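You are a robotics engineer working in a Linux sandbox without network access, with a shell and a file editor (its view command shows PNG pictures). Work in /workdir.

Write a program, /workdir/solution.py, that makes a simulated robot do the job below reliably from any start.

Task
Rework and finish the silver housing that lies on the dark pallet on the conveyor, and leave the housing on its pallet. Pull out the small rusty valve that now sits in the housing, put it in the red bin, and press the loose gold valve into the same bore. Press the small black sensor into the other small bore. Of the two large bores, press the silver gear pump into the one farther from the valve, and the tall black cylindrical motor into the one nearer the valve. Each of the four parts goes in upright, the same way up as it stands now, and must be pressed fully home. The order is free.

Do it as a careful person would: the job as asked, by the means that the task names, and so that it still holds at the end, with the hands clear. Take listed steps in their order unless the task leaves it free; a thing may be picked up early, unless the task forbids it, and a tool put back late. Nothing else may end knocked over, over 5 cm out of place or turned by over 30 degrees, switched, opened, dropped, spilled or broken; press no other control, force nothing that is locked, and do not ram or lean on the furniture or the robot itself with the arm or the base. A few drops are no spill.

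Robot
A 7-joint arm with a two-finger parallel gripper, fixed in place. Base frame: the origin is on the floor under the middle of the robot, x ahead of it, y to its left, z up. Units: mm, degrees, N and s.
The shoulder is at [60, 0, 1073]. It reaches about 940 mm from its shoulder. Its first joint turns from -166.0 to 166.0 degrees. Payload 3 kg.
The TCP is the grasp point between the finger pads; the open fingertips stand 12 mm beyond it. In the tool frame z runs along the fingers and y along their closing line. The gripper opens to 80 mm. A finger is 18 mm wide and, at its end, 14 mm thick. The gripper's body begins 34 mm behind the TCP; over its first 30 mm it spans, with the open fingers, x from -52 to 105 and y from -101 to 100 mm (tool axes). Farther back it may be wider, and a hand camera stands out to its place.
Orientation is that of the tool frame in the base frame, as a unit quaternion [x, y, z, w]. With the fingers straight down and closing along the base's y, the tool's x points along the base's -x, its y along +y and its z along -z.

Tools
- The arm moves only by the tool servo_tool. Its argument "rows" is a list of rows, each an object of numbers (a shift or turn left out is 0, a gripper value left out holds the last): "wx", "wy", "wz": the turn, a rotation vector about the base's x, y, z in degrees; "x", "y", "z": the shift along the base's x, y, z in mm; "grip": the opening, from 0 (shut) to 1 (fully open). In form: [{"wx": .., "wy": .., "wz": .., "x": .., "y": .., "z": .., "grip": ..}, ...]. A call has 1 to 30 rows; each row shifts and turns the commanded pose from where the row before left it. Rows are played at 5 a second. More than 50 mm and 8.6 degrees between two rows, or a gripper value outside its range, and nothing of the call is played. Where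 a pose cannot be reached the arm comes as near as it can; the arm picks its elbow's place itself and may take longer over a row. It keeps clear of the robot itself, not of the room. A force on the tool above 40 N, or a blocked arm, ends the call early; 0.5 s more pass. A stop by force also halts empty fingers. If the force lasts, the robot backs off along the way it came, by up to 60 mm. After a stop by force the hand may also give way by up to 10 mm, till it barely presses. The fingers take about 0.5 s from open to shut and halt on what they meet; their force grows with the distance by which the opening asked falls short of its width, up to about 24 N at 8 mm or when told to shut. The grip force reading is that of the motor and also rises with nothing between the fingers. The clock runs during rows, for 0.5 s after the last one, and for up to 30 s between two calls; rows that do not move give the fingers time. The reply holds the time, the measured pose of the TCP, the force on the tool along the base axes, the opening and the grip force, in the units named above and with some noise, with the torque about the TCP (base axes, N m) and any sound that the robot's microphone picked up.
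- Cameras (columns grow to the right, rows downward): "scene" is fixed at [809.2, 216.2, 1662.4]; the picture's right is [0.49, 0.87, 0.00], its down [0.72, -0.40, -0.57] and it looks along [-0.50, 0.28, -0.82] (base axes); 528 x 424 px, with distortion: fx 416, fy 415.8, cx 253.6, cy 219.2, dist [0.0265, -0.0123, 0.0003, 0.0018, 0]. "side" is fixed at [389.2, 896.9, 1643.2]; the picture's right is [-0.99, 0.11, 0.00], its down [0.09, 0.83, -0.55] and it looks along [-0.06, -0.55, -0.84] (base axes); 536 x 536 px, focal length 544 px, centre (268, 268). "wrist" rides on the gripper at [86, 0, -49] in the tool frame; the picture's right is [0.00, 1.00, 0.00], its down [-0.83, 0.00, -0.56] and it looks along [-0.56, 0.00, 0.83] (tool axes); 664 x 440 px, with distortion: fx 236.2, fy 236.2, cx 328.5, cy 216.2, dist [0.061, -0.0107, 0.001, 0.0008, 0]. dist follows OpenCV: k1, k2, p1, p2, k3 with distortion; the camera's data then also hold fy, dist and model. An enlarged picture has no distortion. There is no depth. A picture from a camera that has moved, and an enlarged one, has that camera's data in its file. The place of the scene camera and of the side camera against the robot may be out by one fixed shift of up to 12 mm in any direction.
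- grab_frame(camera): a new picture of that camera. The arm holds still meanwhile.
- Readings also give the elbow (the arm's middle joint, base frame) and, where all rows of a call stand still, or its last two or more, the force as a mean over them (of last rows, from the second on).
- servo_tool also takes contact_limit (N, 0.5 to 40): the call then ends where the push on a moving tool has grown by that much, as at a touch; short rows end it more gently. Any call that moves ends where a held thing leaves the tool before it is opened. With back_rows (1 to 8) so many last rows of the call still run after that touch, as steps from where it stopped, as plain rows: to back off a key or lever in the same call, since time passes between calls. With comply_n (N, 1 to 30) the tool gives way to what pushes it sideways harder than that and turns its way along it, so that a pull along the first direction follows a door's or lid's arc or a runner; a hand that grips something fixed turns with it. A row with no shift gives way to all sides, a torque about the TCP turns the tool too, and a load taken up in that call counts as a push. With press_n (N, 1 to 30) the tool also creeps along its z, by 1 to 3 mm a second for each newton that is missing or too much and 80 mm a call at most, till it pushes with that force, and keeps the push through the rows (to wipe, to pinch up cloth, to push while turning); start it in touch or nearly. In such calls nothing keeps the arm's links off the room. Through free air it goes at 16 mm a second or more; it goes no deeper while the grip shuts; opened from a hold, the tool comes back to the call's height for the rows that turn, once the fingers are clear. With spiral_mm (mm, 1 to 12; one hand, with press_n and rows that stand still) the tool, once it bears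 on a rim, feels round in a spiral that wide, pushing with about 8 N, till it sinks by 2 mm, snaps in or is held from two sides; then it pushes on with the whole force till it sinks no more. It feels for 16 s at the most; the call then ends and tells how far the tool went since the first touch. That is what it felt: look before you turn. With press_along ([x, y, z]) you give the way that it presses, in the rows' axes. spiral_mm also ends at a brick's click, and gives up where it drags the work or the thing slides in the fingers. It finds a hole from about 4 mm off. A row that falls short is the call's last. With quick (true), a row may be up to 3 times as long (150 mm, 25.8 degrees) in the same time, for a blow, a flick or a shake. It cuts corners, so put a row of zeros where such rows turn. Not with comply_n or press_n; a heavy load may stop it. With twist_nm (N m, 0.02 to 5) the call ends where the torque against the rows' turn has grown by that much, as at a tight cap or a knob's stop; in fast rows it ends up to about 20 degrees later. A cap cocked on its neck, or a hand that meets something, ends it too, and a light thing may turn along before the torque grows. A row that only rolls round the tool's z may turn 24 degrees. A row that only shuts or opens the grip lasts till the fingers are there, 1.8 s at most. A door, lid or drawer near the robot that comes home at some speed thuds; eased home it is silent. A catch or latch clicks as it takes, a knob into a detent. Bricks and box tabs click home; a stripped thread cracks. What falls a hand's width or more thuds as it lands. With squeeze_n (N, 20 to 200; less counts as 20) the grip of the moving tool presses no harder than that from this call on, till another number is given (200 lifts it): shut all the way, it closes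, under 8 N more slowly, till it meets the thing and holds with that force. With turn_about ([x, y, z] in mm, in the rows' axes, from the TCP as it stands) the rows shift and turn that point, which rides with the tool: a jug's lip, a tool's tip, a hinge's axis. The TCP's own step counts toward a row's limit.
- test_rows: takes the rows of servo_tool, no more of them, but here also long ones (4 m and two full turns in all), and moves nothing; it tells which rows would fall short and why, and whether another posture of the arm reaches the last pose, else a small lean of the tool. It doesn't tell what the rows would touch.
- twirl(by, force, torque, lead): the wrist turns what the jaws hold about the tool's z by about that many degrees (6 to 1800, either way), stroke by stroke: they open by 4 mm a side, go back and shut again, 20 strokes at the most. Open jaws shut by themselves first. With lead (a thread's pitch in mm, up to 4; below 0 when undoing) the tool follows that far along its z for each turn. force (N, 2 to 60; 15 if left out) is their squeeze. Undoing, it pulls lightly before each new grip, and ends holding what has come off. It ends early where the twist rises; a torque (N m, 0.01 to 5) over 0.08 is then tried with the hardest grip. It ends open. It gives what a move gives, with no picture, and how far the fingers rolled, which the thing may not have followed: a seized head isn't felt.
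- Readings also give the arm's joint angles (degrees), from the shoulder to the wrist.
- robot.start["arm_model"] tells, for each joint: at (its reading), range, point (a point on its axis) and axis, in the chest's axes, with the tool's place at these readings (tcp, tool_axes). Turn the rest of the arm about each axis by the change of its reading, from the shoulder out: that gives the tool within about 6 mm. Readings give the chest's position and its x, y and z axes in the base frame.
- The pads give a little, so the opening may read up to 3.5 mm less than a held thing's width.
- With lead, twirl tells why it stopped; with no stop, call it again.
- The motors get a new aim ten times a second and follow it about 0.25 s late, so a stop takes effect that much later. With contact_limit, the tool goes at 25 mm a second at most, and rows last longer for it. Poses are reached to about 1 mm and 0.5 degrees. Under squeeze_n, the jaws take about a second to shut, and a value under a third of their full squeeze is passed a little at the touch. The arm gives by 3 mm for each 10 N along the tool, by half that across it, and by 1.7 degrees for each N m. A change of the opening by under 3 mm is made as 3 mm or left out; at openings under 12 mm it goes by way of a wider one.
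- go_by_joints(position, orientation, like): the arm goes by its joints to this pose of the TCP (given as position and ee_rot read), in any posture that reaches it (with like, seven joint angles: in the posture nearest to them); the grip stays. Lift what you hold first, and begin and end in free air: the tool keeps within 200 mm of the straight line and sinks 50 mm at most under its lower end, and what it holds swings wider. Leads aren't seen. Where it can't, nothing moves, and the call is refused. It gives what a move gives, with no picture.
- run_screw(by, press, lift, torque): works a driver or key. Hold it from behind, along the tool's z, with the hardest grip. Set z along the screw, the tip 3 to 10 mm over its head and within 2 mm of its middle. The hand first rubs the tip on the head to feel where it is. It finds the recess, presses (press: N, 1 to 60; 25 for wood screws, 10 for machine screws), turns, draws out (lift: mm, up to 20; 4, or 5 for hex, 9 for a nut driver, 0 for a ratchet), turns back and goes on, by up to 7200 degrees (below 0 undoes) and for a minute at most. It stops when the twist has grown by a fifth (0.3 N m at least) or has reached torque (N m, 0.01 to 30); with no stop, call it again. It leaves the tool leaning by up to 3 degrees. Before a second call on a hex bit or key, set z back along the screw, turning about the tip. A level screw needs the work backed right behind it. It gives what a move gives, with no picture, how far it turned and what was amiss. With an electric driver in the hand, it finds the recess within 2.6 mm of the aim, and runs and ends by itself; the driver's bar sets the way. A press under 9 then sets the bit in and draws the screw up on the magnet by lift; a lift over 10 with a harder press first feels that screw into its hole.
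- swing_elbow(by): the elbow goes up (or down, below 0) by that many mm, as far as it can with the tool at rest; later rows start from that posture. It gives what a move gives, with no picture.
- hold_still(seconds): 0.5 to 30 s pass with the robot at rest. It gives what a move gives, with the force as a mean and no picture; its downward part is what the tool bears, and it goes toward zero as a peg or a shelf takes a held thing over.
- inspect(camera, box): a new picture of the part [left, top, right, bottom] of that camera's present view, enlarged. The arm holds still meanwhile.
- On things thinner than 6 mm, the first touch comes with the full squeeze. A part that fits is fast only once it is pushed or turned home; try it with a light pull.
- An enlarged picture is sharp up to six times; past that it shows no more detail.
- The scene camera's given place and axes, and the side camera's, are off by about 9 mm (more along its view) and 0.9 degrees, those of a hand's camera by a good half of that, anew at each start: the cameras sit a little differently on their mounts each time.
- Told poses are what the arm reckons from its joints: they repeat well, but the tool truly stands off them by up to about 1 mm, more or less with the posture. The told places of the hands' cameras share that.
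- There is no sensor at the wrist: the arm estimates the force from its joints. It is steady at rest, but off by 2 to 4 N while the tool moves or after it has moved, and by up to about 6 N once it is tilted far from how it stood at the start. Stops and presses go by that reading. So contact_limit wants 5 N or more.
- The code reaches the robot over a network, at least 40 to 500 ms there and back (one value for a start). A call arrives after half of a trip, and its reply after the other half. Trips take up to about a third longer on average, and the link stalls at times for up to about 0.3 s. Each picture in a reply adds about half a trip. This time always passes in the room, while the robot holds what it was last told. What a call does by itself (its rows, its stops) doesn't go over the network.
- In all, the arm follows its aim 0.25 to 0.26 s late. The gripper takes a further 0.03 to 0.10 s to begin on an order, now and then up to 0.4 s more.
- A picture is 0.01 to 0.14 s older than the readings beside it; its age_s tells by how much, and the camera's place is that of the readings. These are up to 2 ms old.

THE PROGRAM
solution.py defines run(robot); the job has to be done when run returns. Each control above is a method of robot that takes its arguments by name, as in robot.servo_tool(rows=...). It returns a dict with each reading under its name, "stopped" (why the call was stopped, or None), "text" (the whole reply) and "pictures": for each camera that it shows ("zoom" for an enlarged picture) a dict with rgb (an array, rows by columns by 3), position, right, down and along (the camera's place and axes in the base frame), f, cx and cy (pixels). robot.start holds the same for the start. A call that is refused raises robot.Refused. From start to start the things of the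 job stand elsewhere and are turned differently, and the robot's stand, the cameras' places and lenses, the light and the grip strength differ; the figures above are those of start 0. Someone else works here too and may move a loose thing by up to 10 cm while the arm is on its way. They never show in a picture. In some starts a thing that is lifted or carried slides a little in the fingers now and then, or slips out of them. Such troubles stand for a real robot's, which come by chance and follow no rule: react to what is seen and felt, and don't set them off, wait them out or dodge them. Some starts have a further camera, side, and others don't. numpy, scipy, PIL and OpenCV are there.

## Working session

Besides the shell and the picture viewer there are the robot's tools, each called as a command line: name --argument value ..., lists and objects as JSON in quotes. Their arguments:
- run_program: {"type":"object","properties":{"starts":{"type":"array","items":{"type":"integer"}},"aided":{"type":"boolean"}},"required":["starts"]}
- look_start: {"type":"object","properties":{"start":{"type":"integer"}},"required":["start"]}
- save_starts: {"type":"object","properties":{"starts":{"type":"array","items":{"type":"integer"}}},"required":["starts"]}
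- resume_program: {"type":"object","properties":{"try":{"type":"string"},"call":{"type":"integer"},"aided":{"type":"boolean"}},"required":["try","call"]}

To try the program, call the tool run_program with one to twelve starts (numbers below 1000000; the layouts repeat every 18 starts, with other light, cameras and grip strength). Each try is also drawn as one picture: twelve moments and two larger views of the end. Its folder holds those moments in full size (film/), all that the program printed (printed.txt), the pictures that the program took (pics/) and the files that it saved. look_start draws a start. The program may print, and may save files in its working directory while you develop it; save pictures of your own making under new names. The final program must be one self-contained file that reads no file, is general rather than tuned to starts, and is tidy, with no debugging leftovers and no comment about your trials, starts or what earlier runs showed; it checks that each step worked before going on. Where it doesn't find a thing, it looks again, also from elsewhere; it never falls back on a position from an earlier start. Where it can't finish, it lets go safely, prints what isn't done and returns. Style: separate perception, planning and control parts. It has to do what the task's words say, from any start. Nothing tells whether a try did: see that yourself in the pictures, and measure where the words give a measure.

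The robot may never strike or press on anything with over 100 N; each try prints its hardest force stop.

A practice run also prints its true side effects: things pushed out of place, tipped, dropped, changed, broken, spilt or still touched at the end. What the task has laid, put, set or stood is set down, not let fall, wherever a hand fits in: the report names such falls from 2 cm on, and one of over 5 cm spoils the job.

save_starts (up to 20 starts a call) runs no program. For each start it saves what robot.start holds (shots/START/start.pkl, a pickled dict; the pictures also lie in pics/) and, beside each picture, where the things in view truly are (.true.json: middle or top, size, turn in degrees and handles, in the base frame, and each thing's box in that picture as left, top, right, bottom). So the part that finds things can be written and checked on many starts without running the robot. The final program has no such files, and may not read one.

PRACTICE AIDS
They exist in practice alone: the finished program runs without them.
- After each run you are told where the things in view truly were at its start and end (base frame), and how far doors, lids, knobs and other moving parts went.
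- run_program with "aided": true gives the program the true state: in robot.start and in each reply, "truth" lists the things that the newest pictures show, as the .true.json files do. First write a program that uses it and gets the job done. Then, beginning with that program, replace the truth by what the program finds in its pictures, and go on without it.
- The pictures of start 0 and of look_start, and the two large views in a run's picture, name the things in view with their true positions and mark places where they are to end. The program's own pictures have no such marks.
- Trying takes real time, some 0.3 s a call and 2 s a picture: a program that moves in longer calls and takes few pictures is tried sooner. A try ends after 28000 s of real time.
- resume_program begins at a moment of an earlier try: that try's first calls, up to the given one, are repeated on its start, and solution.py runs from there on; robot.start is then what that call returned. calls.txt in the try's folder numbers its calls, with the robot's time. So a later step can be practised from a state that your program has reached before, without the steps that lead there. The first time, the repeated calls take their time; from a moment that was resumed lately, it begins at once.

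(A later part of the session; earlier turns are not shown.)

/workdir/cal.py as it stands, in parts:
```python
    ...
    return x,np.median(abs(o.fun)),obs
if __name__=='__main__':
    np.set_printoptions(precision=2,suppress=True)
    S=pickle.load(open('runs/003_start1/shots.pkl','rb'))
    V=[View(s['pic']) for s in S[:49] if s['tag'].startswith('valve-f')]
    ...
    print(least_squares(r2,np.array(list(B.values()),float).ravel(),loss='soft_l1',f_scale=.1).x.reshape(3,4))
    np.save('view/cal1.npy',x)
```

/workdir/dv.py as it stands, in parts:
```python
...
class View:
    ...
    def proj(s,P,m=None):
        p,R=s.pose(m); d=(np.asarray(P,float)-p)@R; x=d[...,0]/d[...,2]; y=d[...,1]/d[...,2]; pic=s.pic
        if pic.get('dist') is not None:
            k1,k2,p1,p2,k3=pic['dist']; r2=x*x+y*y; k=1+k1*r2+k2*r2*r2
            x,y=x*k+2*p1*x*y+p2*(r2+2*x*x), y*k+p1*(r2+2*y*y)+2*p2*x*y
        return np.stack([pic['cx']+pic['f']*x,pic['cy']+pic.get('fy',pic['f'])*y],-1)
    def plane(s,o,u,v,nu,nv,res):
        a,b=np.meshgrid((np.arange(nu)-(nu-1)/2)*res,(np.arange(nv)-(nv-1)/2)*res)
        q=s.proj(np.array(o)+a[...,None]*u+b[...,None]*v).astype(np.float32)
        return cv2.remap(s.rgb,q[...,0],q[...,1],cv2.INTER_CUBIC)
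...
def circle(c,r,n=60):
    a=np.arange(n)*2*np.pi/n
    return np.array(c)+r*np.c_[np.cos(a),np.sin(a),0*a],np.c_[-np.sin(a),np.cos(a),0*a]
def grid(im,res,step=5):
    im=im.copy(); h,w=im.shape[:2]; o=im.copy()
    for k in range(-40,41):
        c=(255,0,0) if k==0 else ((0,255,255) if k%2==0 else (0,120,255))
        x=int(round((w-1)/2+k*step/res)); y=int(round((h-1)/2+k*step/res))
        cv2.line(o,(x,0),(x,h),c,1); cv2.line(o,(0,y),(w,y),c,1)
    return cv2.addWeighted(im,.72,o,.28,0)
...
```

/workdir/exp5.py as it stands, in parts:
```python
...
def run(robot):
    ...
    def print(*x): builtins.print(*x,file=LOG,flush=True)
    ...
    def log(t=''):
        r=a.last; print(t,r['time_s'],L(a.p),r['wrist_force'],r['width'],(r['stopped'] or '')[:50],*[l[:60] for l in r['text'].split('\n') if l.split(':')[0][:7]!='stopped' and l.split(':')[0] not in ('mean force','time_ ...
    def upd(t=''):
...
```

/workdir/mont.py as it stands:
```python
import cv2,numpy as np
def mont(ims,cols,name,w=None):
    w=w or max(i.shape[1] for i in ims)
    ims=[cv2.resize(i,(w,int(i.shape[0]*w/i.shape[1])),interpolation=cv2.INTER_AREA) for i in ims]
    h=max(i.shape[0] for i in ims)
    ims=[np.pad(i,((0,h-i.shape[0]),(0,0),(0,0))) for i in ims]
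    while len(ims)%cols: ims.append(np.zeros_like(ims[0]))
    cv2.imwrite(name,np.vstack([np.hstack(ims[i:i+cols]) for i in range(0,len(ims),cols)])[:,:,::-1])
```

```bash
cd /workdir; cut -c1-135 runs/007_start14/log.txt | grep -v "rusty valve  \[2.*->" | sed -n '1,8p;22,42p' | sed 's/stopped in row.*//'; python3 -c "
from dv import *
S=pickle.load(open('runs/008_start5/shots.pkl','rb'))
mont([S[i]['pic']['rgb'] for i in [0,1,3]],3,'view/a.png')
"
```

```text
rusty valve with a torn seal plan 4.1 255.0 0
grip 16.2 [ 57.7 -33.8 939.4] [-0.9, -1.2, -0.1] 19.2 
lift 18.1 [ 57.8 -34.  975.2] [-1.8, -0.2, -1.8] 19.2 
up 19.1 [ 57.6 -34.  997.5] [-0.2, 0.7, -2.2] 19.2 
   * up rusty valve  [ 57.6 -34.3 919. ] -> [ 57.6 -34.3 977. ] -45.0 0 rel [ -0.2  -0.3 -20.5]
over 22.0 [330.6 -26.5 996.3] [-0.9, -0.5, 0.0] 0.0 
   * over rusty valve  [ 57.6 -34.3 977. ] -> [284.6 -57.7 819. ] -26.0 84 rel [ -54.5   10.5 -177.3]
non-return valve plan 8.6 315.0 0
   * up clutch senso [ 37.8  93.  902. ] -> [ 37.1  93.7 982. ] -31.0 0 rel [ -0.3   0.7 -16.9]
over 83.9 [  0.4 -36.6 998.8] [-0.9, 0.9, -0.8] 19.2 
   * above clutch senso [ 37.1  93.7 982. ] -> [  1.1 -35.7 961. ] -31.0 1 rel [ -0.3  -0.1 -16.6]
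in want 941.6 93.0 [  0.4 -36.6 941.7] [0.2, -0.2, -0.1] 19.2 
push 95.2 [  0.2 -36.3 941.7] [-1.1, -4.4, 14.0] 19.2 
   * done clutch senso [  1.1 -35.7 961. ] -> [  0.4 -36.4 924. ] -31.0 0 rel [ -1.5  -0.2 -97.9]
gear pump plan 31.2 225.0 0
grip 115.5 [-80.3 -95.  938. ] [0.4, 1.1, 0.6] 60.1 
lift 118.0 [-80.  -93.9 972.4] [-1.2, 0.1, -4.5] 59.3 
up 119.1 [ -80.   -94.5 1017. ] [-0.7, -0.2, -4.8] 59.3 
   * up gear pump [-80.3 -94.4 917. ] -> [-79.6 -93.7 979. ] -45.0 0 rel [  0.9   0.2 -38. ]
over 121.0 [ -45.4    5.3 1017.6] [-1.6, -0.8, -5.3] 59.3 
   * above gear pump [-79.6 -93.7 979. ] -> [-44.2   5.3 958. ] -45.0 0 rel [  0.6  -0.2 -37.9]
in want 976.9 129.8 [-45.    4.6 976.8] [-2.0, 1.5, 2.1] 59.3 
push 131.9 [-45.3   4.8 976.7] [-2.8, 0.0, 13.6] 59.3 
   * done gear pump [-44.2   5.3 958. ] -> [-45.6   5.3 939. ] -44.0 0 rel [   0.5    1.5 -114.5]
pump motor plan 30.8 255.0 -10
grip 151.7 [-80.6  96.7 982.5] [-3.9, 0.3, -0.5] 60.1 
lift 153.6 [ -80.    96.4 1016.6] [-1.2, 1.1, -8.4] 60.1 
up 154.8 [ -80.5   96.1 1061.1] [-1.0, 0.6, -9.9] 60.1 
   * up pump motor [-80.3  96.5 939. ] -> [ -78.8   96.5 1019. ] -45.0 0 rel [  1.5  -0.9 -42.1]
```

View /workdir/view/a.png

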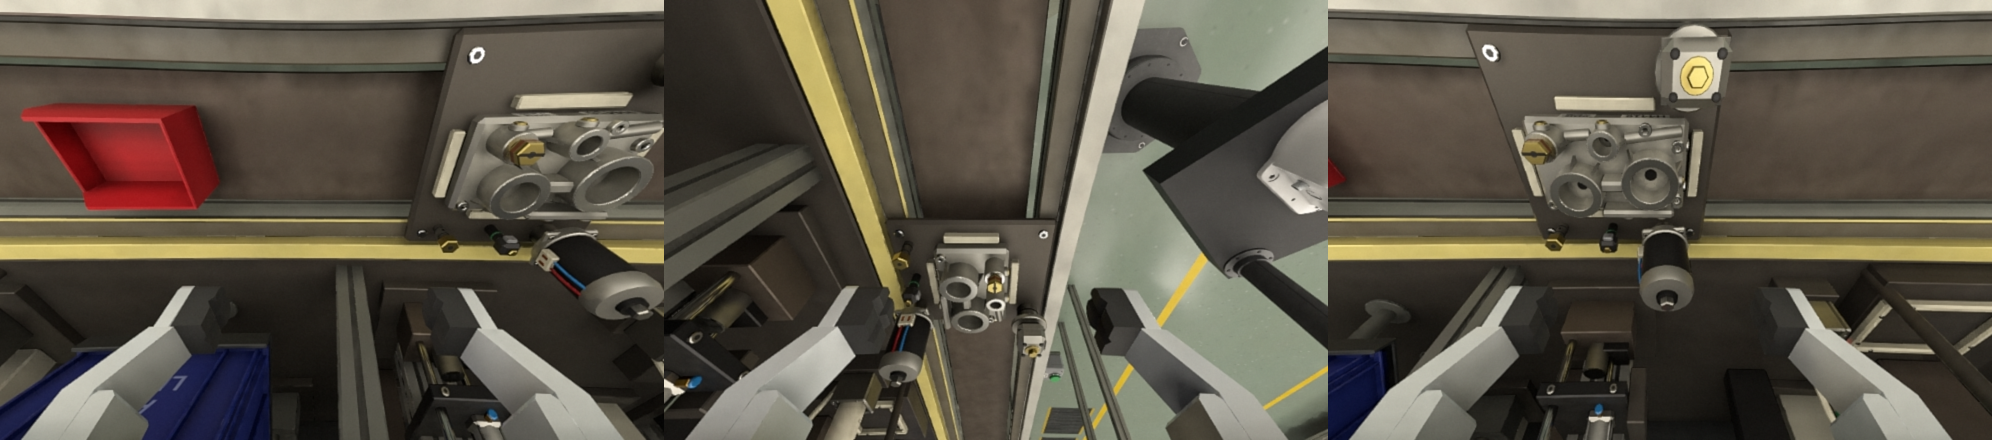

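```bash
cd /workdir
python3 -c "
from dv import *
import json
ims=[]
for s,c in [(4,'scene'),(3,'scene'),(16,'scene'),(10,'scene')]:
    d=pickle.load(open(f'shots/{s}/start.pkl','rb')); T={t['name']:t for t in json.load(open(f'shots/{s}/pics/000_{c}.true.json'))['things']}
    H=np.array(T['motor bore of housing four four one six']['top'])-35*ex-18*ey; H[2]=0
    v=View(d['pictures'][c]); im=cv2.resize(v.rgb,None,fx=1,fy=1).copy()
    for y,col in [(200,(0,255,0)),(250,(0,255,255))]:
        for x in [-100,0,100,200]:
            q=v.proj([H+x*ex+y*ey+z*ez for z in (860,1000,1300)]).astype(int); cv2.polylines(im,[q],False,col,1)
    ims.append(im)
mont(ims,4,'view/a.png',480)
S=pickle.load(open('runs/008_start5/shots.pkl','rb'))
d=pickle.load(open('shots/11/start.pkl','rb')); c=np.array([629,375,849.])
v=View(d['pictures']['scene']); a=grid(v.plane(c-55*ex,-ey,-ez,500,300,.5),.5,10)
v=View(S[0]['pic']); c=np.array([676,193,888.]); b=grid(v.plane(c,ex,-ey,500,300,.5),.5,10)
S=pickle.load(open('runs/004_start0/shots.pkl','rb')); u=np.array([np.cos(np.radians(-148)),np.sin(np.radians(-148)),0])
v=View(S[7]['pic']); c=grid(v.plane([580,379,888.],np.cross(ez,u),u,500,300,.5),.5,10)
mont([a,b,c],3,'view/b.png')
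"
```

```text
(no output)
```

View /workdir/view/a.png

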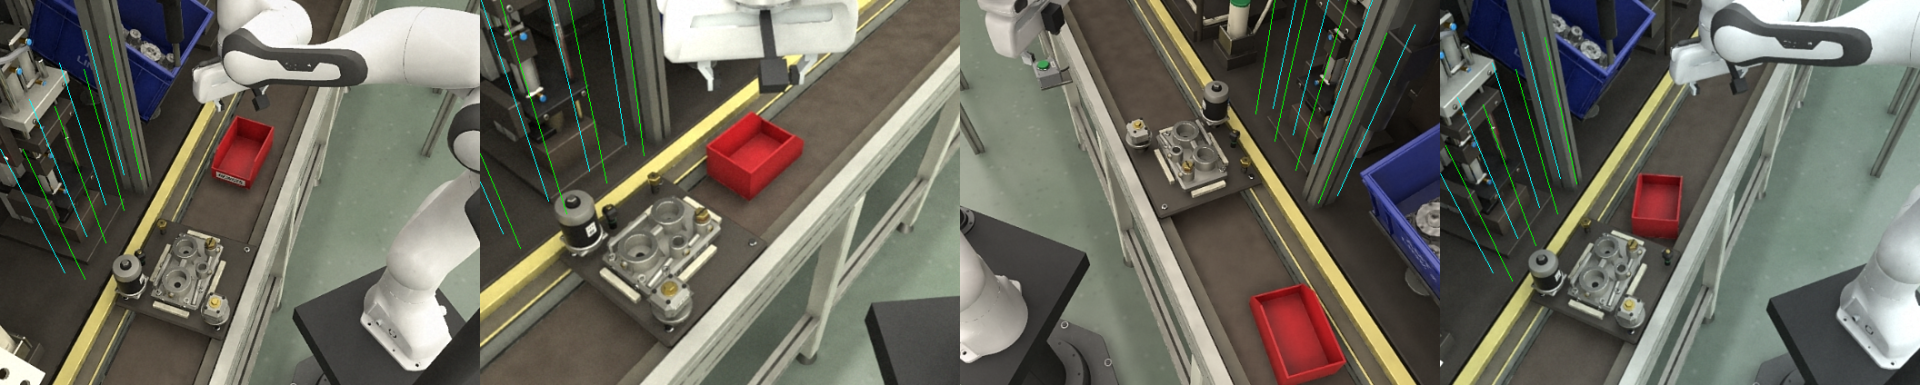

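View /workdir/view/b.png

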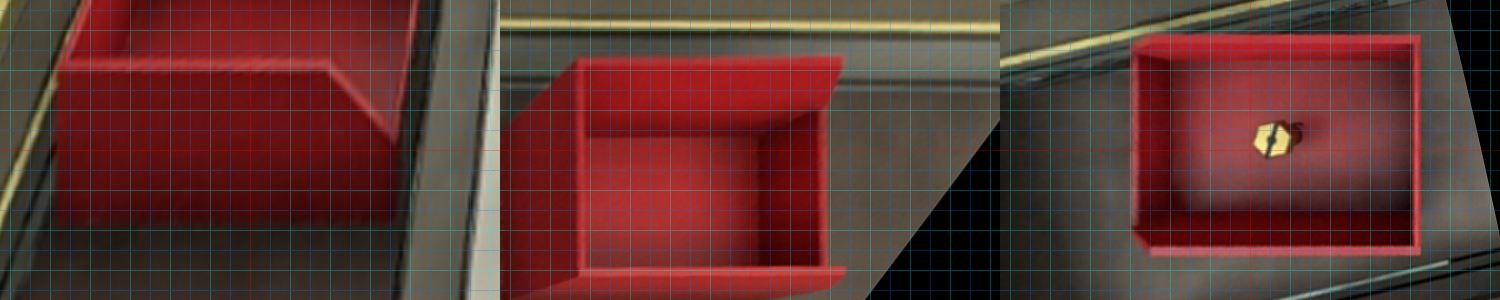

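```bash
mkdir -p /workdir/src; cd /workdir; cat > src/a_model.py <<'E'
"""Rework a hydraulic housing: swap its valve, then fit the sensor, the pump and the motor.

The file has five parts: what the things look like, perception, planning, control and the job.
Lengths are in mm, angles in degrees and forces in N. A pose is a 4 x 4 matrix.
"""
import itertools
from dataclasses import dataclass
from functools import cached_property

import cv2
import numpy as np
from scipy.spatial import ConvexHull
from scipy.spatial.transform import Rotation

# ======================================================================================
# Geometry and the shapes of the things
# ======================================================================================

UP = np.array([0.0, 0.0, 1.0])


def pose(position=(0, 0, 0), turn=(0, 0, 0)):
    """The pose with this origin, turned by this rotation vector."""
    result = np.eye(4)
    result[:3, :3] = Rotation.from_rotvec(np.array(turn, float), degrees=True).as_matrix()
    result[:3, 3] = position
    return result


def upright(position, yaw=0.0):
    return pose(position, (0, 0, yaw))


def carry(frame, points):
    return np.asarray(points, float) @ frame[:3, :3].T + frame[:3, 3]


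def inverse(frame):
    return np.linalg.inv(frame)


def shifted(frame, by):
    return pose(by) @ frame


def at_height(frame, z):
    return shifted(frame, UP * (z - frame[2, 3]))


def bearing(vector):
    return float(np.degrees(np.arctan2(vector[1], vector[0])))


def yaw_of(frame):
    return bearing(frame[:3, 0])


def lean_of(frame):
    return float(np.degrees(np.arccos(np.clip(frame[2, 2], -1, 1))))


def turn_between(start, end):
    return Rotation.from_matrix(end[:3, :3] @ start[:3, :3].T).as_rotvec(degrees=True)


def wrap(angle, low=-180.0):
    return (angle - low) % 360.0 + low


def ring(radius, z, sides=24, centre=(0, 0)):
    angle = np.arange(sides) * 2 * np.pi / sides
    return np.c_[centre[0] + radius * np.cos(angle), centre[1] + radius * np.sin(angle),
                 np.full(sides, z)]


def cylinder(radius, bottom, top, sides=24, centre=(0, 0)):
    return np.vstack([ring(radius, bottom, sides, centre), ring(radius, top, sides, centre)])


def block(xs, ys, zs):
    return np.array(list(itertools.product(xs, ys, zs)), float)


def bevelled_block(half_x, half_y, bottom, top, bevel):
    x, y = (-half_x, half_x), (-half_y, half_y)
    inner_x, inner_y = (bevel - half_x, half_x - bevel), (bevel - half_y, half_y - bevel)
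    inner_z = (bottom + bevel, top - bevel)
    return np.vstack([block(x, inner_y, inner_z), block(inner_x, y, inner_z),
                      block(inner_x, inner_y, (bottom, top))])


def hexagon(radius, bottom, top, bevel):
    return np.vstack([cylinder(radius - bevel, bottom, top, 6),
                      cylinder(radius, bottom + bevel, top - bevel, 6)])


class Shape:
    """A thing made of convex solids, each given by its corners."""

    CREASE = np.cos(np.radians(25))

    def __init__(self, *solids, spacing=1.5):
        self.corners = np.vstack(solids)
        self.planes, samples = [], []
        for corners in solids:
            hull = ConvexHull(corners)
            self.planes.append(np.unique(hull.equations.round(5), axis=0))
            samples.extend(self._edge_samples(hull, spacing))
        self.points, self.tangents, self.left, self.right = map(np.array, zip(*samples))
        self.creased = (self.left * self.right).sum(1) < self.CREASE

    @staticmethod
    def _edge_samples(hull, spacing):
        normals = hull.equations[:, :3]
        for facet, neighbours in enumerate(hull.neighbors):
            for corner, other in enumerate(neighbours):
                if other > facet and normals[facet] @ normals[other] < 0.9999:
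                    start, end = hull.points[np.delete(hull.simplices[facet], corner)]
                    length = np.linalg.norm(end - start)
                    count = max(1, int(length / spacing))
                    for share in (np.arange(count) + 0.5) / count:
                        yield (start + share * (end - start), (end - start) / length,
                               normals[facet], normals[other])

    def hides(self, points, eye):
        """Which of the points lie behind the shape as seen from the eye (shape's frame)."""
        hidden = np.zeros(len(points), bool)
        for planes in self.planes:
            outside = points @ planes[:, :3].T + planes[:, 3] + 0.2
            rate = (eye - points) @ planes[:, :3].T
            share = -outside / np.where(np.abs(rate) < 1e-9, 1e-9, rate)
            enters = np.where(rate < 0, share, 0).max(1).clip(0)
            leaves = np.where(rate >= 0, share, 1).min(1).clip(None, 1)
            hidden |= enters < leaves
        return hidden

    def outline(self, eye):
        """Points and tangents of the creases and silhouettes that show from the eye."""
        sight = eye - self.points
        left, right = (sight * self.left).sum(1) > 0, (sight * self.right).sum(1) > 0
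        shows = np.flatnonzero((left != right) | (left & self.creased))
        shows = shows[~self.hides(self.points[shows], eye)]
        return self.points[shows], self.tangents[shows]

    def creases_at(self, z):
        near = self.creased & (np.abs(self.points[:, 2] - z) < 1.6)
        near &= np.abs(self.tangents[:, 2]) < 0.1
        return self.points[near], self.tangents[near]


class Rims(Shape):
    """The ring faces of the housing's bores: its only edges that are matched."""

    def __init__(self, bores):
        super().__init__(*[cylinder(bore.outer, 0, RIM_HEIGHT, centre=bore.centre)
                           for bore in bores])
        circles = [(bore.centre, radius) for bore in bores for radius in (bore.inner, bore.outer)]
        self.points = np.vstack([ring(radius, RIM_HEIGHT, int(3 * radius), centre)
                                 for centre, radius in circles])
        self.tangents = np.vstack([np.cross(UP, ring(1, 0, int(3 * radius)))
                                   for _, radius in circles])
        self.creased = np.ones(len(self.points), bool)

    def outline(self, eye):
        return self.points, self.tangents


@dataclass(frozen=True)
class Bore:
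    """A bore in the housing's frame, whose origin is the middle of the housing's underside."""
    centre: tuple
    inner: float
    outer: float


@dataclass(frozen=True, eq=False)
class Part:
    """A part in its own frame: the origin is the middle of its foot, and z is its axis."""
    name: str
    bore: Bore
    shape: Shape
    radius: float          # of the head, which is all that stands above the stem
    height: float
    face_height: float     # of the top face by which it is recognised
    gold_radius: float     # of the gold patch on that face; 0 for none
    period: float          # it looks the same after this turn about its axis
    grips: tuple           # (closing direction, width, offset of the grip's middle along it)


# The work station. The conveyor's frame has x along it and y away from the robot.
PALLET_TOP = 876.0
PALLET_HALF = (120.0, 125.0)
TRAY_DEPTH = 66.0          # of the tray between the rails, under the pallet's top
FAR_LIMIT = 190.0          # machinery stands beyond this y

RIM_HEIGHT = 50.0
STEM_LENGTH = 28.0
SEAT_HEIGHT = RIM_HEIGHT - STEM_LENGTH
VALVE_BORE = Bore((58.0, -34.0), 9.2, 14.0)
SENSOR_BORE = Bore((0.0, -36.0), 9.2, 14.0)
FAR_LARGE_BORE = Bore((-45.0, 5.0), 21.2, 29.9)
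NEAR_LARGE_BORE = Bore((35.0, 18.0), 18.2, 26.9)
BORES = (VALVE_BORE, SENSOR_BORE, FAR_LARGE_BORE, NEAR_LARGE_BORE)
HOUSING = Rims(BORES)

VALVE_SHAPE = Shape(cylinder(7, 0, 28), cylinder(7.5, 8, 10), cylinder(7.5, 21.3, 23.3),
                    hexagon(11.55, 28, 42.8, 1.2), cylinder(3, 42, 43), spacing=1.0)
VALVE_GRIPS = tuple((angle, 20.0, 0.0) for angle in range(30, 360, 60))
OLD_VALVE = Part("rusty valve", VALVE_BORE, VALVE_SHAPE, 11.6, 43, 42.8, 8, 60, VALVE_GRIPS)
VALVE = Part("gold valve", VALVE_BORE, VALVE_SHAPE, 11.6, 43, 42.8, 8, 60, VALVE_GRIPS)
SENSOR = Part(
    "sensor", SENSOR_BORE,
    Shape(cylinder(7, 0, 28), cylinder(7.6, 17.7, 19.5), bevelled_block(11, 9, 28, 50, 4),
          bevelled_block(6, 3, 35, 45, 1.5) + (0, -8.5, 0), hexagon(4.9, 50, 53, 0.9),
          spacing=1.0),
    15, 53, 53, 3.5, 360, ((0, 22.0, 0.0), (90, 20.0, -1.0), (180, 22.0, 0.0), (270, 20.0, 1.0)))
PUMP = Part(
    "gear pump", FAR_LARGE_BORE,
    Shape(cylinder(19, 0, 28), np.vstack([cylinder(30, 28, 35), ring(29, 36)]),
          bevelled_block(23, 20, 35, 75, 6.5), cylinder(11.7, 74, 76), hexagon(7.5, 75, 82, 0.9),
          *[cylinder(3.5, 72, 76.5, 12, (x, y)) for x in (-16, 16) for y in (-13, 13)]),
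    31, 82, 75.5, 10, 180, tuple((angle, 60.0, 0.0) for angle in range(0, 360, 90)))
MOTOR = Part(
    "motor", NEAR_LARGE_BORE,
    Shape(cylinder(16, 0, 28), cylinder(30, 28, 41), cylinder(29, 41, 101),
          np.vstack([cylinder(29.5, 101, 111), ring(25, 118)]), cylinder(11.3, 117, 120.5),
          hexagon(6.3, 120, 127, 0.7), spacing=2.5),
    32, 127, 118, 0, 60, tuple((angle, 60.0, 0.0) for angle in range(0, 360, 15)))
NEW_PARTS = (VALVE, SENSOR, PUMP, MOTOR)

# The bin's frame has its origin in the middle of its underside and its low front towards -x.
BIN_HALF = (85.0, 55.0)
BIN_HEIGHT = 78.0
BIN_FLOOR = 3.5
BIN_CORNERS = np.vstack([block((-85, 85), (-55, 55), (0, 42)),
                         block((-50, 85), (-55, 55), (BIN_HEIGHT,))])

# The hand, in the tool's frame.
FULL_OPENING = 80.0
FINGERTIP = 12.0
HAND_CAMERA = np.array([86.0, 0.0, -49.0])
HAND_BODY = (block((-21, 21), (-102, 102), (-110, -34)), block((-52, -29), (-25, 25), (-82, -45)),
             block((78, 110), (-15, 15), (-84, -49)), block((28, 85), (-6, 6), (-100, -68)),
             cylinder(46, -200, -105, 12), cylinder(56, -290, -160, 12))


def fingers(opening):
    """The solids of both fingers: a pad and a shank each."""
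    half = opening / 2
    pad = block((-9, 9), (half, half + 14), (-8, FINGERTIP))
    shank = np.vstack([block((-9, 9), (half + 7, half + 15), (-8,)),
                       block((-10.5, 10.5), (half + 12, half + 27), (-34, -24))])
    return [pad, shank, pad * (1, -1, 1), shank * (1, -1, 1)]
E
cat > src/b_percept.py <<'E'


# ======================================================================================
# Perception
# ======================================================================================

STANDING = np.array([3, 3, 0.01, 0.01, 0.01, 8])     # how free a fitted pose is: shifts, turns
SEATED = np.array([2, 2, 10, 1, 1, 8])
LOOSE = np.array([5, 5, 5, 10, 10, 20])
MOUNT_ERROR = np.array([4, 4, 4, 0.6, 0.6, 0.6])


def nudge(step):
    return pose(step[:3], step[3:])


def edge_directions(image, blur):
    """The image's edges as a complex field: twice their normal's angle, saturating in size."""
    smooth = cv2.GaussianBlur(image, (0, 0), blur)
    gradient = (cv2.Sobel(smooth, cv2.CV_32F, 1, 0) + 1j * cv2.Sobel(smooth, cv2.CV_32F, 0, 1))
    energy = (np.abs(gradient) ** 2).sum(2)
    floor = max(4 * np.median(energy[energy > 0]) if energy.any() else 0, 0.05 / blur ** 2)
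    return ((gradient ** 2).sum(2) / (energy + floor)).astype(np.complex64)


class View:
    """A picture and its camera. `mount` corrects the camera's told pose."""

    def __init__(self, picture, mount=None, blockers=()):
        self.rgb = picture["rgb"]
        self.size = np.array(self.rgb.shape[1::-1])
        self.focal = np.array([picture["f"], picture.get("fy", picture["f"])])
        self.centre = np.array([picture["cx"], picture["cy"]])
        self.distortion = np.array(picture.get("dist", np.zeros(5)), float)
        self.told = np.eye(4)
        self.told[:3] = np.column_stack([picture[k] for k in ("right", "down", "along", "position")])
        self.mount = np.eye(4) if mount is None else mount
        self.blockers = list(blockers)     # (shape, pose) of what may stand in the way
        self._fields = {}

    @property
    def camera(self):
        return self.told @ self.mount

    @property
    def eye(self):
        return self.camera[:3, 3]

    @cached_property
    def tones(self):
        return np.log(self.rgb.astype(np.float32) + 25)

    @cached_property
    def smooth(self):
        return cv2.GaussianBlur(self.tones, (0, 0), 0.9)

    @cached_property
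    def gold(self):
        """How golden each pixel is, from 0 to 1, with the picture's colour cast taken out."""
        colour = cv2.GaussianBlur(self.rgb.astype(np.float32), (0, 0), 0.8) + 8
        red, green, blue = np.moveaxis(colour, 2, 0)
        yellow = np.log(np.minimum(red, green) / blue)
        return np.clip((yellow - np.clip(np.median(yellow), -0.15, 0.15) - 0.1) / 0.2, 0, 1)

    @cached_property
    def red(self):
        red, green, blue = np.moveaxis(cv2.blur(self.rgb.astype(np.float32), (3, 3)), 2, 0)
        return (red > 1.6 * np.maximum(green, blue) + 10) & (green < 1.35 * blue + 8)

    def project(self, points, mount=None):
        camera = self.camera if mount is None else self.told @ mount
        local = (np.asarray(points, float) - camera[:3, 3]) @ camera[:3, :3]
        x, y = np.moveaxis(np.clip(local[..., :2] / local[..., 2:].clip(1), -1.7, 1.7), -1, 0)
        k1, k2, p1, p2, k3 = self.distortion
        r2 = x * x + y * y
        radial = 1 + r2 * (k1 + r2 * (k2 + r2 * k3))
        bent = np.stack([x * radial + 2 * p1 * x * y + p2 * (r2 + 2 * x * x),
                         y * radial + p1 * (r2 + 2 * y * y) + 2 * p2 * x * y], -1)
        return self.centre + self.focal * bent

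    def rays(self, pixels):
        flat = ((np.array(pixels, float) - self.centre) / self.focal).reshape(-1, 1, 2)
        flat = cv2.undistortPoints(flat, np.eye(3), self.distortion).reshape(-1, 2)
        rays = np.c_[flat, np.ones(len(flat))] @ self.camera[:3, :3].T
        return rays / np.linalg.norm(rays, axis=1, keepdims=True)

    def scale(self, point):
        """Pixels per mm at this point."""
        return self.focal[0] / max((point - self.eye) @ self.camera[:3, 2], 20)

    def shows(self, pixels):
        return ((pixels > 2) & (pixels < self.size - 3)).all(-1)

    def field(self, blur):
        blur = max(0.8, round(2 * blur) / 2)
        if blur not in self._fields:
            self._fields[blur] = edge_directions(self.tones, blur)
        return self._fields[blur]

    def outline(self, shape, frame, others=()):
        """The shape's edge points that show here (shape's frame), their pixels and normals."""
        points, tangents = shape.outline(carry(inverse(frame), self.eye))
        world = carry(frame, points)
        pixels = self.project(world)
        along = self.project(carry(frame, points + 0.1 * tangents)) - pixels
        length = np.linalg.norm(along, axis=1)
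        keep = self.shows(pixels) & (length > 0.03 * self.scale(frame[:3, 3]))
        for blocker, place in [*self.blockers, *others]:
            back = inverse(place)
            keep &= ~blocker.hides(carry(back, world), carry(back, self.eye))
        return points[keep], pixels[keep], along[keep, ::-1] * (-1, 1) / length[keep, None]

    def edges_near(self, pixels, normals, reach):
        """For each pixel the best edge within reach along its normal, and whether there is one."""
        steps = np.arange(-np.ceil(reach) - 1, np.ceil(reach) + 1.1, 0.5)
        profile = 0
        for aside in (-1.5, 0, 1.5):
            start = pixels + aside * normals[:, ::-1] * (-1, 1)
            line = (start[:, None] + steps[:, None] * normals[:, None]).astype(np.float32)
            profile = profile + cv2.remap(self.smooth, line, None, cv2.INTER_LINEAR,
                                          borderMode=cv2.BORDER_REPLICATE) / 3
        slope = 2 * np.linalg.norm(np.gradient(profile, axis=1), axis=2)
        peaks = (slope[:, 1:-1] >= slope[:, :-2]) & (slope[:, 1:-1] > slope[:, 2:])
        merit = peaks * np.sqrt(slope[:, 1:-1]) * np.exp(-0.5 * (steps[1:-1] / reach) ** 2)
        best = merit.argmax(1) + 1
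        rows = np.arange(len(pixels))
        found = (merit.max(1) > 0) & (slope[rows, best] > 0.03)
        return pixels + steps[best, None] * normals, found

    def flatten(self, image, grid):
        """The image as it lies on a grid of points, and where the grid is in view."""
        pixels = self.project(grid).astype(np.float32)
        shrink = self.scale(grid[len(grid) // 2, len(grid) // 2]) * abs(grid[0, 1, 0] - grid[0, 0, 0])
        if shrink > 1.2:
            image = cv2.GaussianBlur(image, (0, 0), 0.4 * shrink)
        flat = cv2.remap(image, pixels, None, cv2.INTER_LINEAR, borderMode=cv2.BORDER_REPLICATE)
        return flat, self.shows(pixels)


def edge_support(shape, frame, views, others=(), blur=0.2):
    """How well the pictures' edges bear out this pose: about 0 by chance, 1 at best."""
    total, count = 0.0, 0
    for view in views:
        _, pixels, normals = view.outline(shape, frame, others)
        column, row = np.round(pixels).astype(int).T
        field = view.field(blur * view.scale(frame[:3, 3]))[row, column]
        total += (field * (normals[:, 0] - 1j * normals[:, 1]) ** 2).real.sum()
        count += len(pixels)
    return total / max(count, 40)


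def fit_edges(shape, views, state, spread, reaches, others=()):
    """Draws the shape's edges onto the pictures' edges, looking ever less far for them.

    `state` makes the shape's pose and a camera mount (None: as it is) of a vector, whose
    entries are expected to lie within `spread` of zero. Returns the best vector.
    """
    vector = np.zeros(len(spread))
    for reach in reaches:
        frame, mount = state(vector)
        matches = []
        for view in views:
            if mount is not None:
                view.mount = mount
            points, pixels, normals = view.outline(shape, frame, others)
            if len(points):
                scale = view.scale(carry(frame, points.mean(0)))
                targets, found = view.edges_near(pixels, normals, max(reach * scale, 1.2))
                matches.append((view, points[found], targets[found], normals[found] / scale))
        if not matches:
            break

        def misses(trial):
            place, camera = state(trial)
            return np.concatenate([((view.project(carry(place, points), camera) - targets)
                                    * normals).sum(1) for view, points, targets, normals in matches])

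        miss = misses(vector)
        slopes = np.column_stack([(misses(vector + 0.01 * unit) - miss) / 0.01
                                  for unit in np.eye(len(vector))])
        step = np.zeros(len(vector))
        for _ in range(6):
            weighted = slopes.T / (1 + ((miss + slopes @ step) / (0.4 * reach)) ** 2)
            step = -np.linalg.solve(weighted @ slopes + np.diag(spread ** -2.0),
                                    weighted @ miss + vector * spread ** -2.0)
        vector = vector + step
    return vector


def fit_pose(shape, frame, views, spread, reaches=(1.5, 1.0, 0.6, 0.4), others=()):
    """The pose near `frame` that the pictures show; `spread` is along the shape's own axes."""
    vector = fit_edges(shape, views, lambda step: (frame @ nudge(step), None), spread, reaches,
                       others)
    return frame @ nudge(vector)


def match_face(shape, height, views, centre, half, yaws, step, gold_radius=0, count=1):
    """Searches a level square for the shape's face at this height. Gives (score, pose) pairs."""
    axis = np.arange(-half, half + step / 2, step)
    grid = np.stack([*np.meshgrid(axis, axis), np.full((len(axis),) * 2, height)], -1) + centre
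    field, gold, seen = 0, 0, 0
    for view in views:
        flat, shown = view.flatten(view.tones, grid)
        field = field + edge_directions(flat * shown[..., None], 1.0) * shown
        gold = gold + view.flatten(view.gold, grid)[0] * shown
        seen = seen + shown
    weight = np.maximum(seen, min(len(views), 1.5)).astype(np.float32)
    field, gold = field / weight, gold / weight
    points, tangents = shape.creases_at(height)
    size = int(np.linalg.norm(points[:, :2], axis=1).max() / step) + 2
    best, best_yaw = np.full(field.shape, -1.0), np.zeros(field.shape)
    for yaw in yaws:
        spin = np.exp(1j * np.radians(yaw))
        spots = (points[:, 0] + 1j * points[:, 1]) * spin / step + size * (1 + 1j)
        kernel = np.zeros((2 * size + 1,) * 2, np.complex64)
        np.add.at(kernel, (np.round(spots.imag).astype(int), np.round(spots.real).astype(int)),
                  -((tangents[:, 0] + 1j * tangents[:, 1]) * spin) ** 2 / len(points))
        score = sum(cv2.filter2D(np.ascontiguousarray(take(field)), -1,
                                 np.ascontiguousarray(take(kernel)),
                                 borderType=cv2.BORDER_CONSTANT) for take in (np.real, np.imag))
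        best_yaw[score > best] = yaw
        best = np.maximum(best, score)
    if gold_radius:
        best = best * (0.3 + 0.7 * cv2.blur(gold, (int(1.6 * gold_radius / step) | 1,) * 2))
    found = []
    for _ in range(count):
        row, column = np.unravel_index(best.argmax(), best.shape)
        found.append((best[row, column], upright(grid[row, column] - height * UP,
                                                 best_yaw[row, column])))
        cv2.circle(best, (int(column), int(row)), int(8 / step), -1, -1)
    return found
E
cat > t_model.py <<'E'
import pickle,sys,time
exec(open('src/a_model.py').read()+open('src/b_percept.py').read())
from mont import mont
np.set_printoptions(precision=2,suppress=True,linewidth=150)
def overlay(v,shape,fr,others=(),crop=None):
    im=v.rgb.copy(); _,px,_=v.outline(shape,fr,others)
    for q in px: cv2.circle(im,tuple(np.round(q*16).astype(int).tolist()),14,(255,0,255),-1,cv2.LINE_AA,4)
    if crop and len(px):
        c=(px.min(0)+px.max(0))/2; h=(px.max(0)-px.min(0)).max()/2+8; k=crop/2/h
        M=np.array([[k,0,crop/2-k*c[0]],[0,k,crop/2-k*c[1]]]); im=cv2.warpAffine(v.rgb,M,(crop,crop),flags=cv2.INTER_CUBIC)
        for q in px@M[:,:2].T+M[:,2]: cv2.circle(im,tuple(np.round(q*16).astype(int).tolist()),16,(255,0,255),-1,cv2.LINE_AA,4)
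    return im
if __name__=='__main__':
    S=pickle.load(open('runs/003_start1/shots.pkl','rb'))
    x=np.load('view/cal1.npy'); m=nudge(x[4:]); H=upright([x[0],x[1],876.3],-45)
    ims=[]
    for part,tag,loc,yaw,side in [(PUMP,'gear',(-80,-95),0,51),(SENSOR,'clutch',(18,-114),164,52),(VALVE,'non',(80,95),0,58),(MOTOR,'pump m',(-80,97),0,59)]:
        V=[View(s['pic'],m) for s in S[:49] if s['tag'].startswith(tag)]
        fr=H@upright([*loc,0],yaw); t=time.time()
        fr=fit_pose(part.shape,fr,V,STANDING); print(part.name,(inverse(H)@fr)[:3,3],yaw_of(fr),[round(edge_support(part.shape,fr,[v]),2) for v in V],time.time()-t)
        print('  free',(inverse(H)@fit_pose(part.shape,fr,V,SEATED))[:3,3])
        vs=View(S[side]['pic'],m); ims+=[overlay(vs,part.shape,fit_pose(part.shape,fr,[vs],np.array([1,1,1,.01,.01,.01])),crop=440),overlay(V[0],part.shape,fr,crop=440)]
    mont(ims[::2]+ims[1::2],4,'view/a.png')
E
python3 t_model.py
```

```text
gear pump [-79.81 -94.05   0.  ] -45.13501926238014 [np.float64(0.38), np.float64(0.39), np.float64(0.45), np.float64(0.34), np.float64(0.31), np.float64(0.17), np.float64(0.33)] 0.3514888286590576
  free [-79.52 -93.88  -0.11]
sensor [  16.41 -113.64   -0.  ] 116.18256844690343 [np.float64(0.27), np.float64(0.37), np.float64(0.29), np.float64(0.34), np.float64(0.43), np.float64(0.49), np.float64(0.46)] 0.2331852912902832
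  free [  16.59 -114.06    0.09]
gold valve [80.21 94.22  0.  ] -45.38991166452596 [np.float64(0.69), np.float64(0.72), np.float64(0.82), np.float64(0.77), np.float64(0.88), np.float64(0.74), np.float64(0.63)] 0.21524691581726074
  free [80.27 94.21  0.31]
motor [-79.39  95.65   0.  ] -43.66071784428237 [np.float64(0.36), np.float64(0.32), np.float64(0.41), np.float64(0.29), np.float64(0.25), np.float64(0.28), np.float64(0.3)] 0.2260582447052002
  free [-79.13  95.6    0.14]
```

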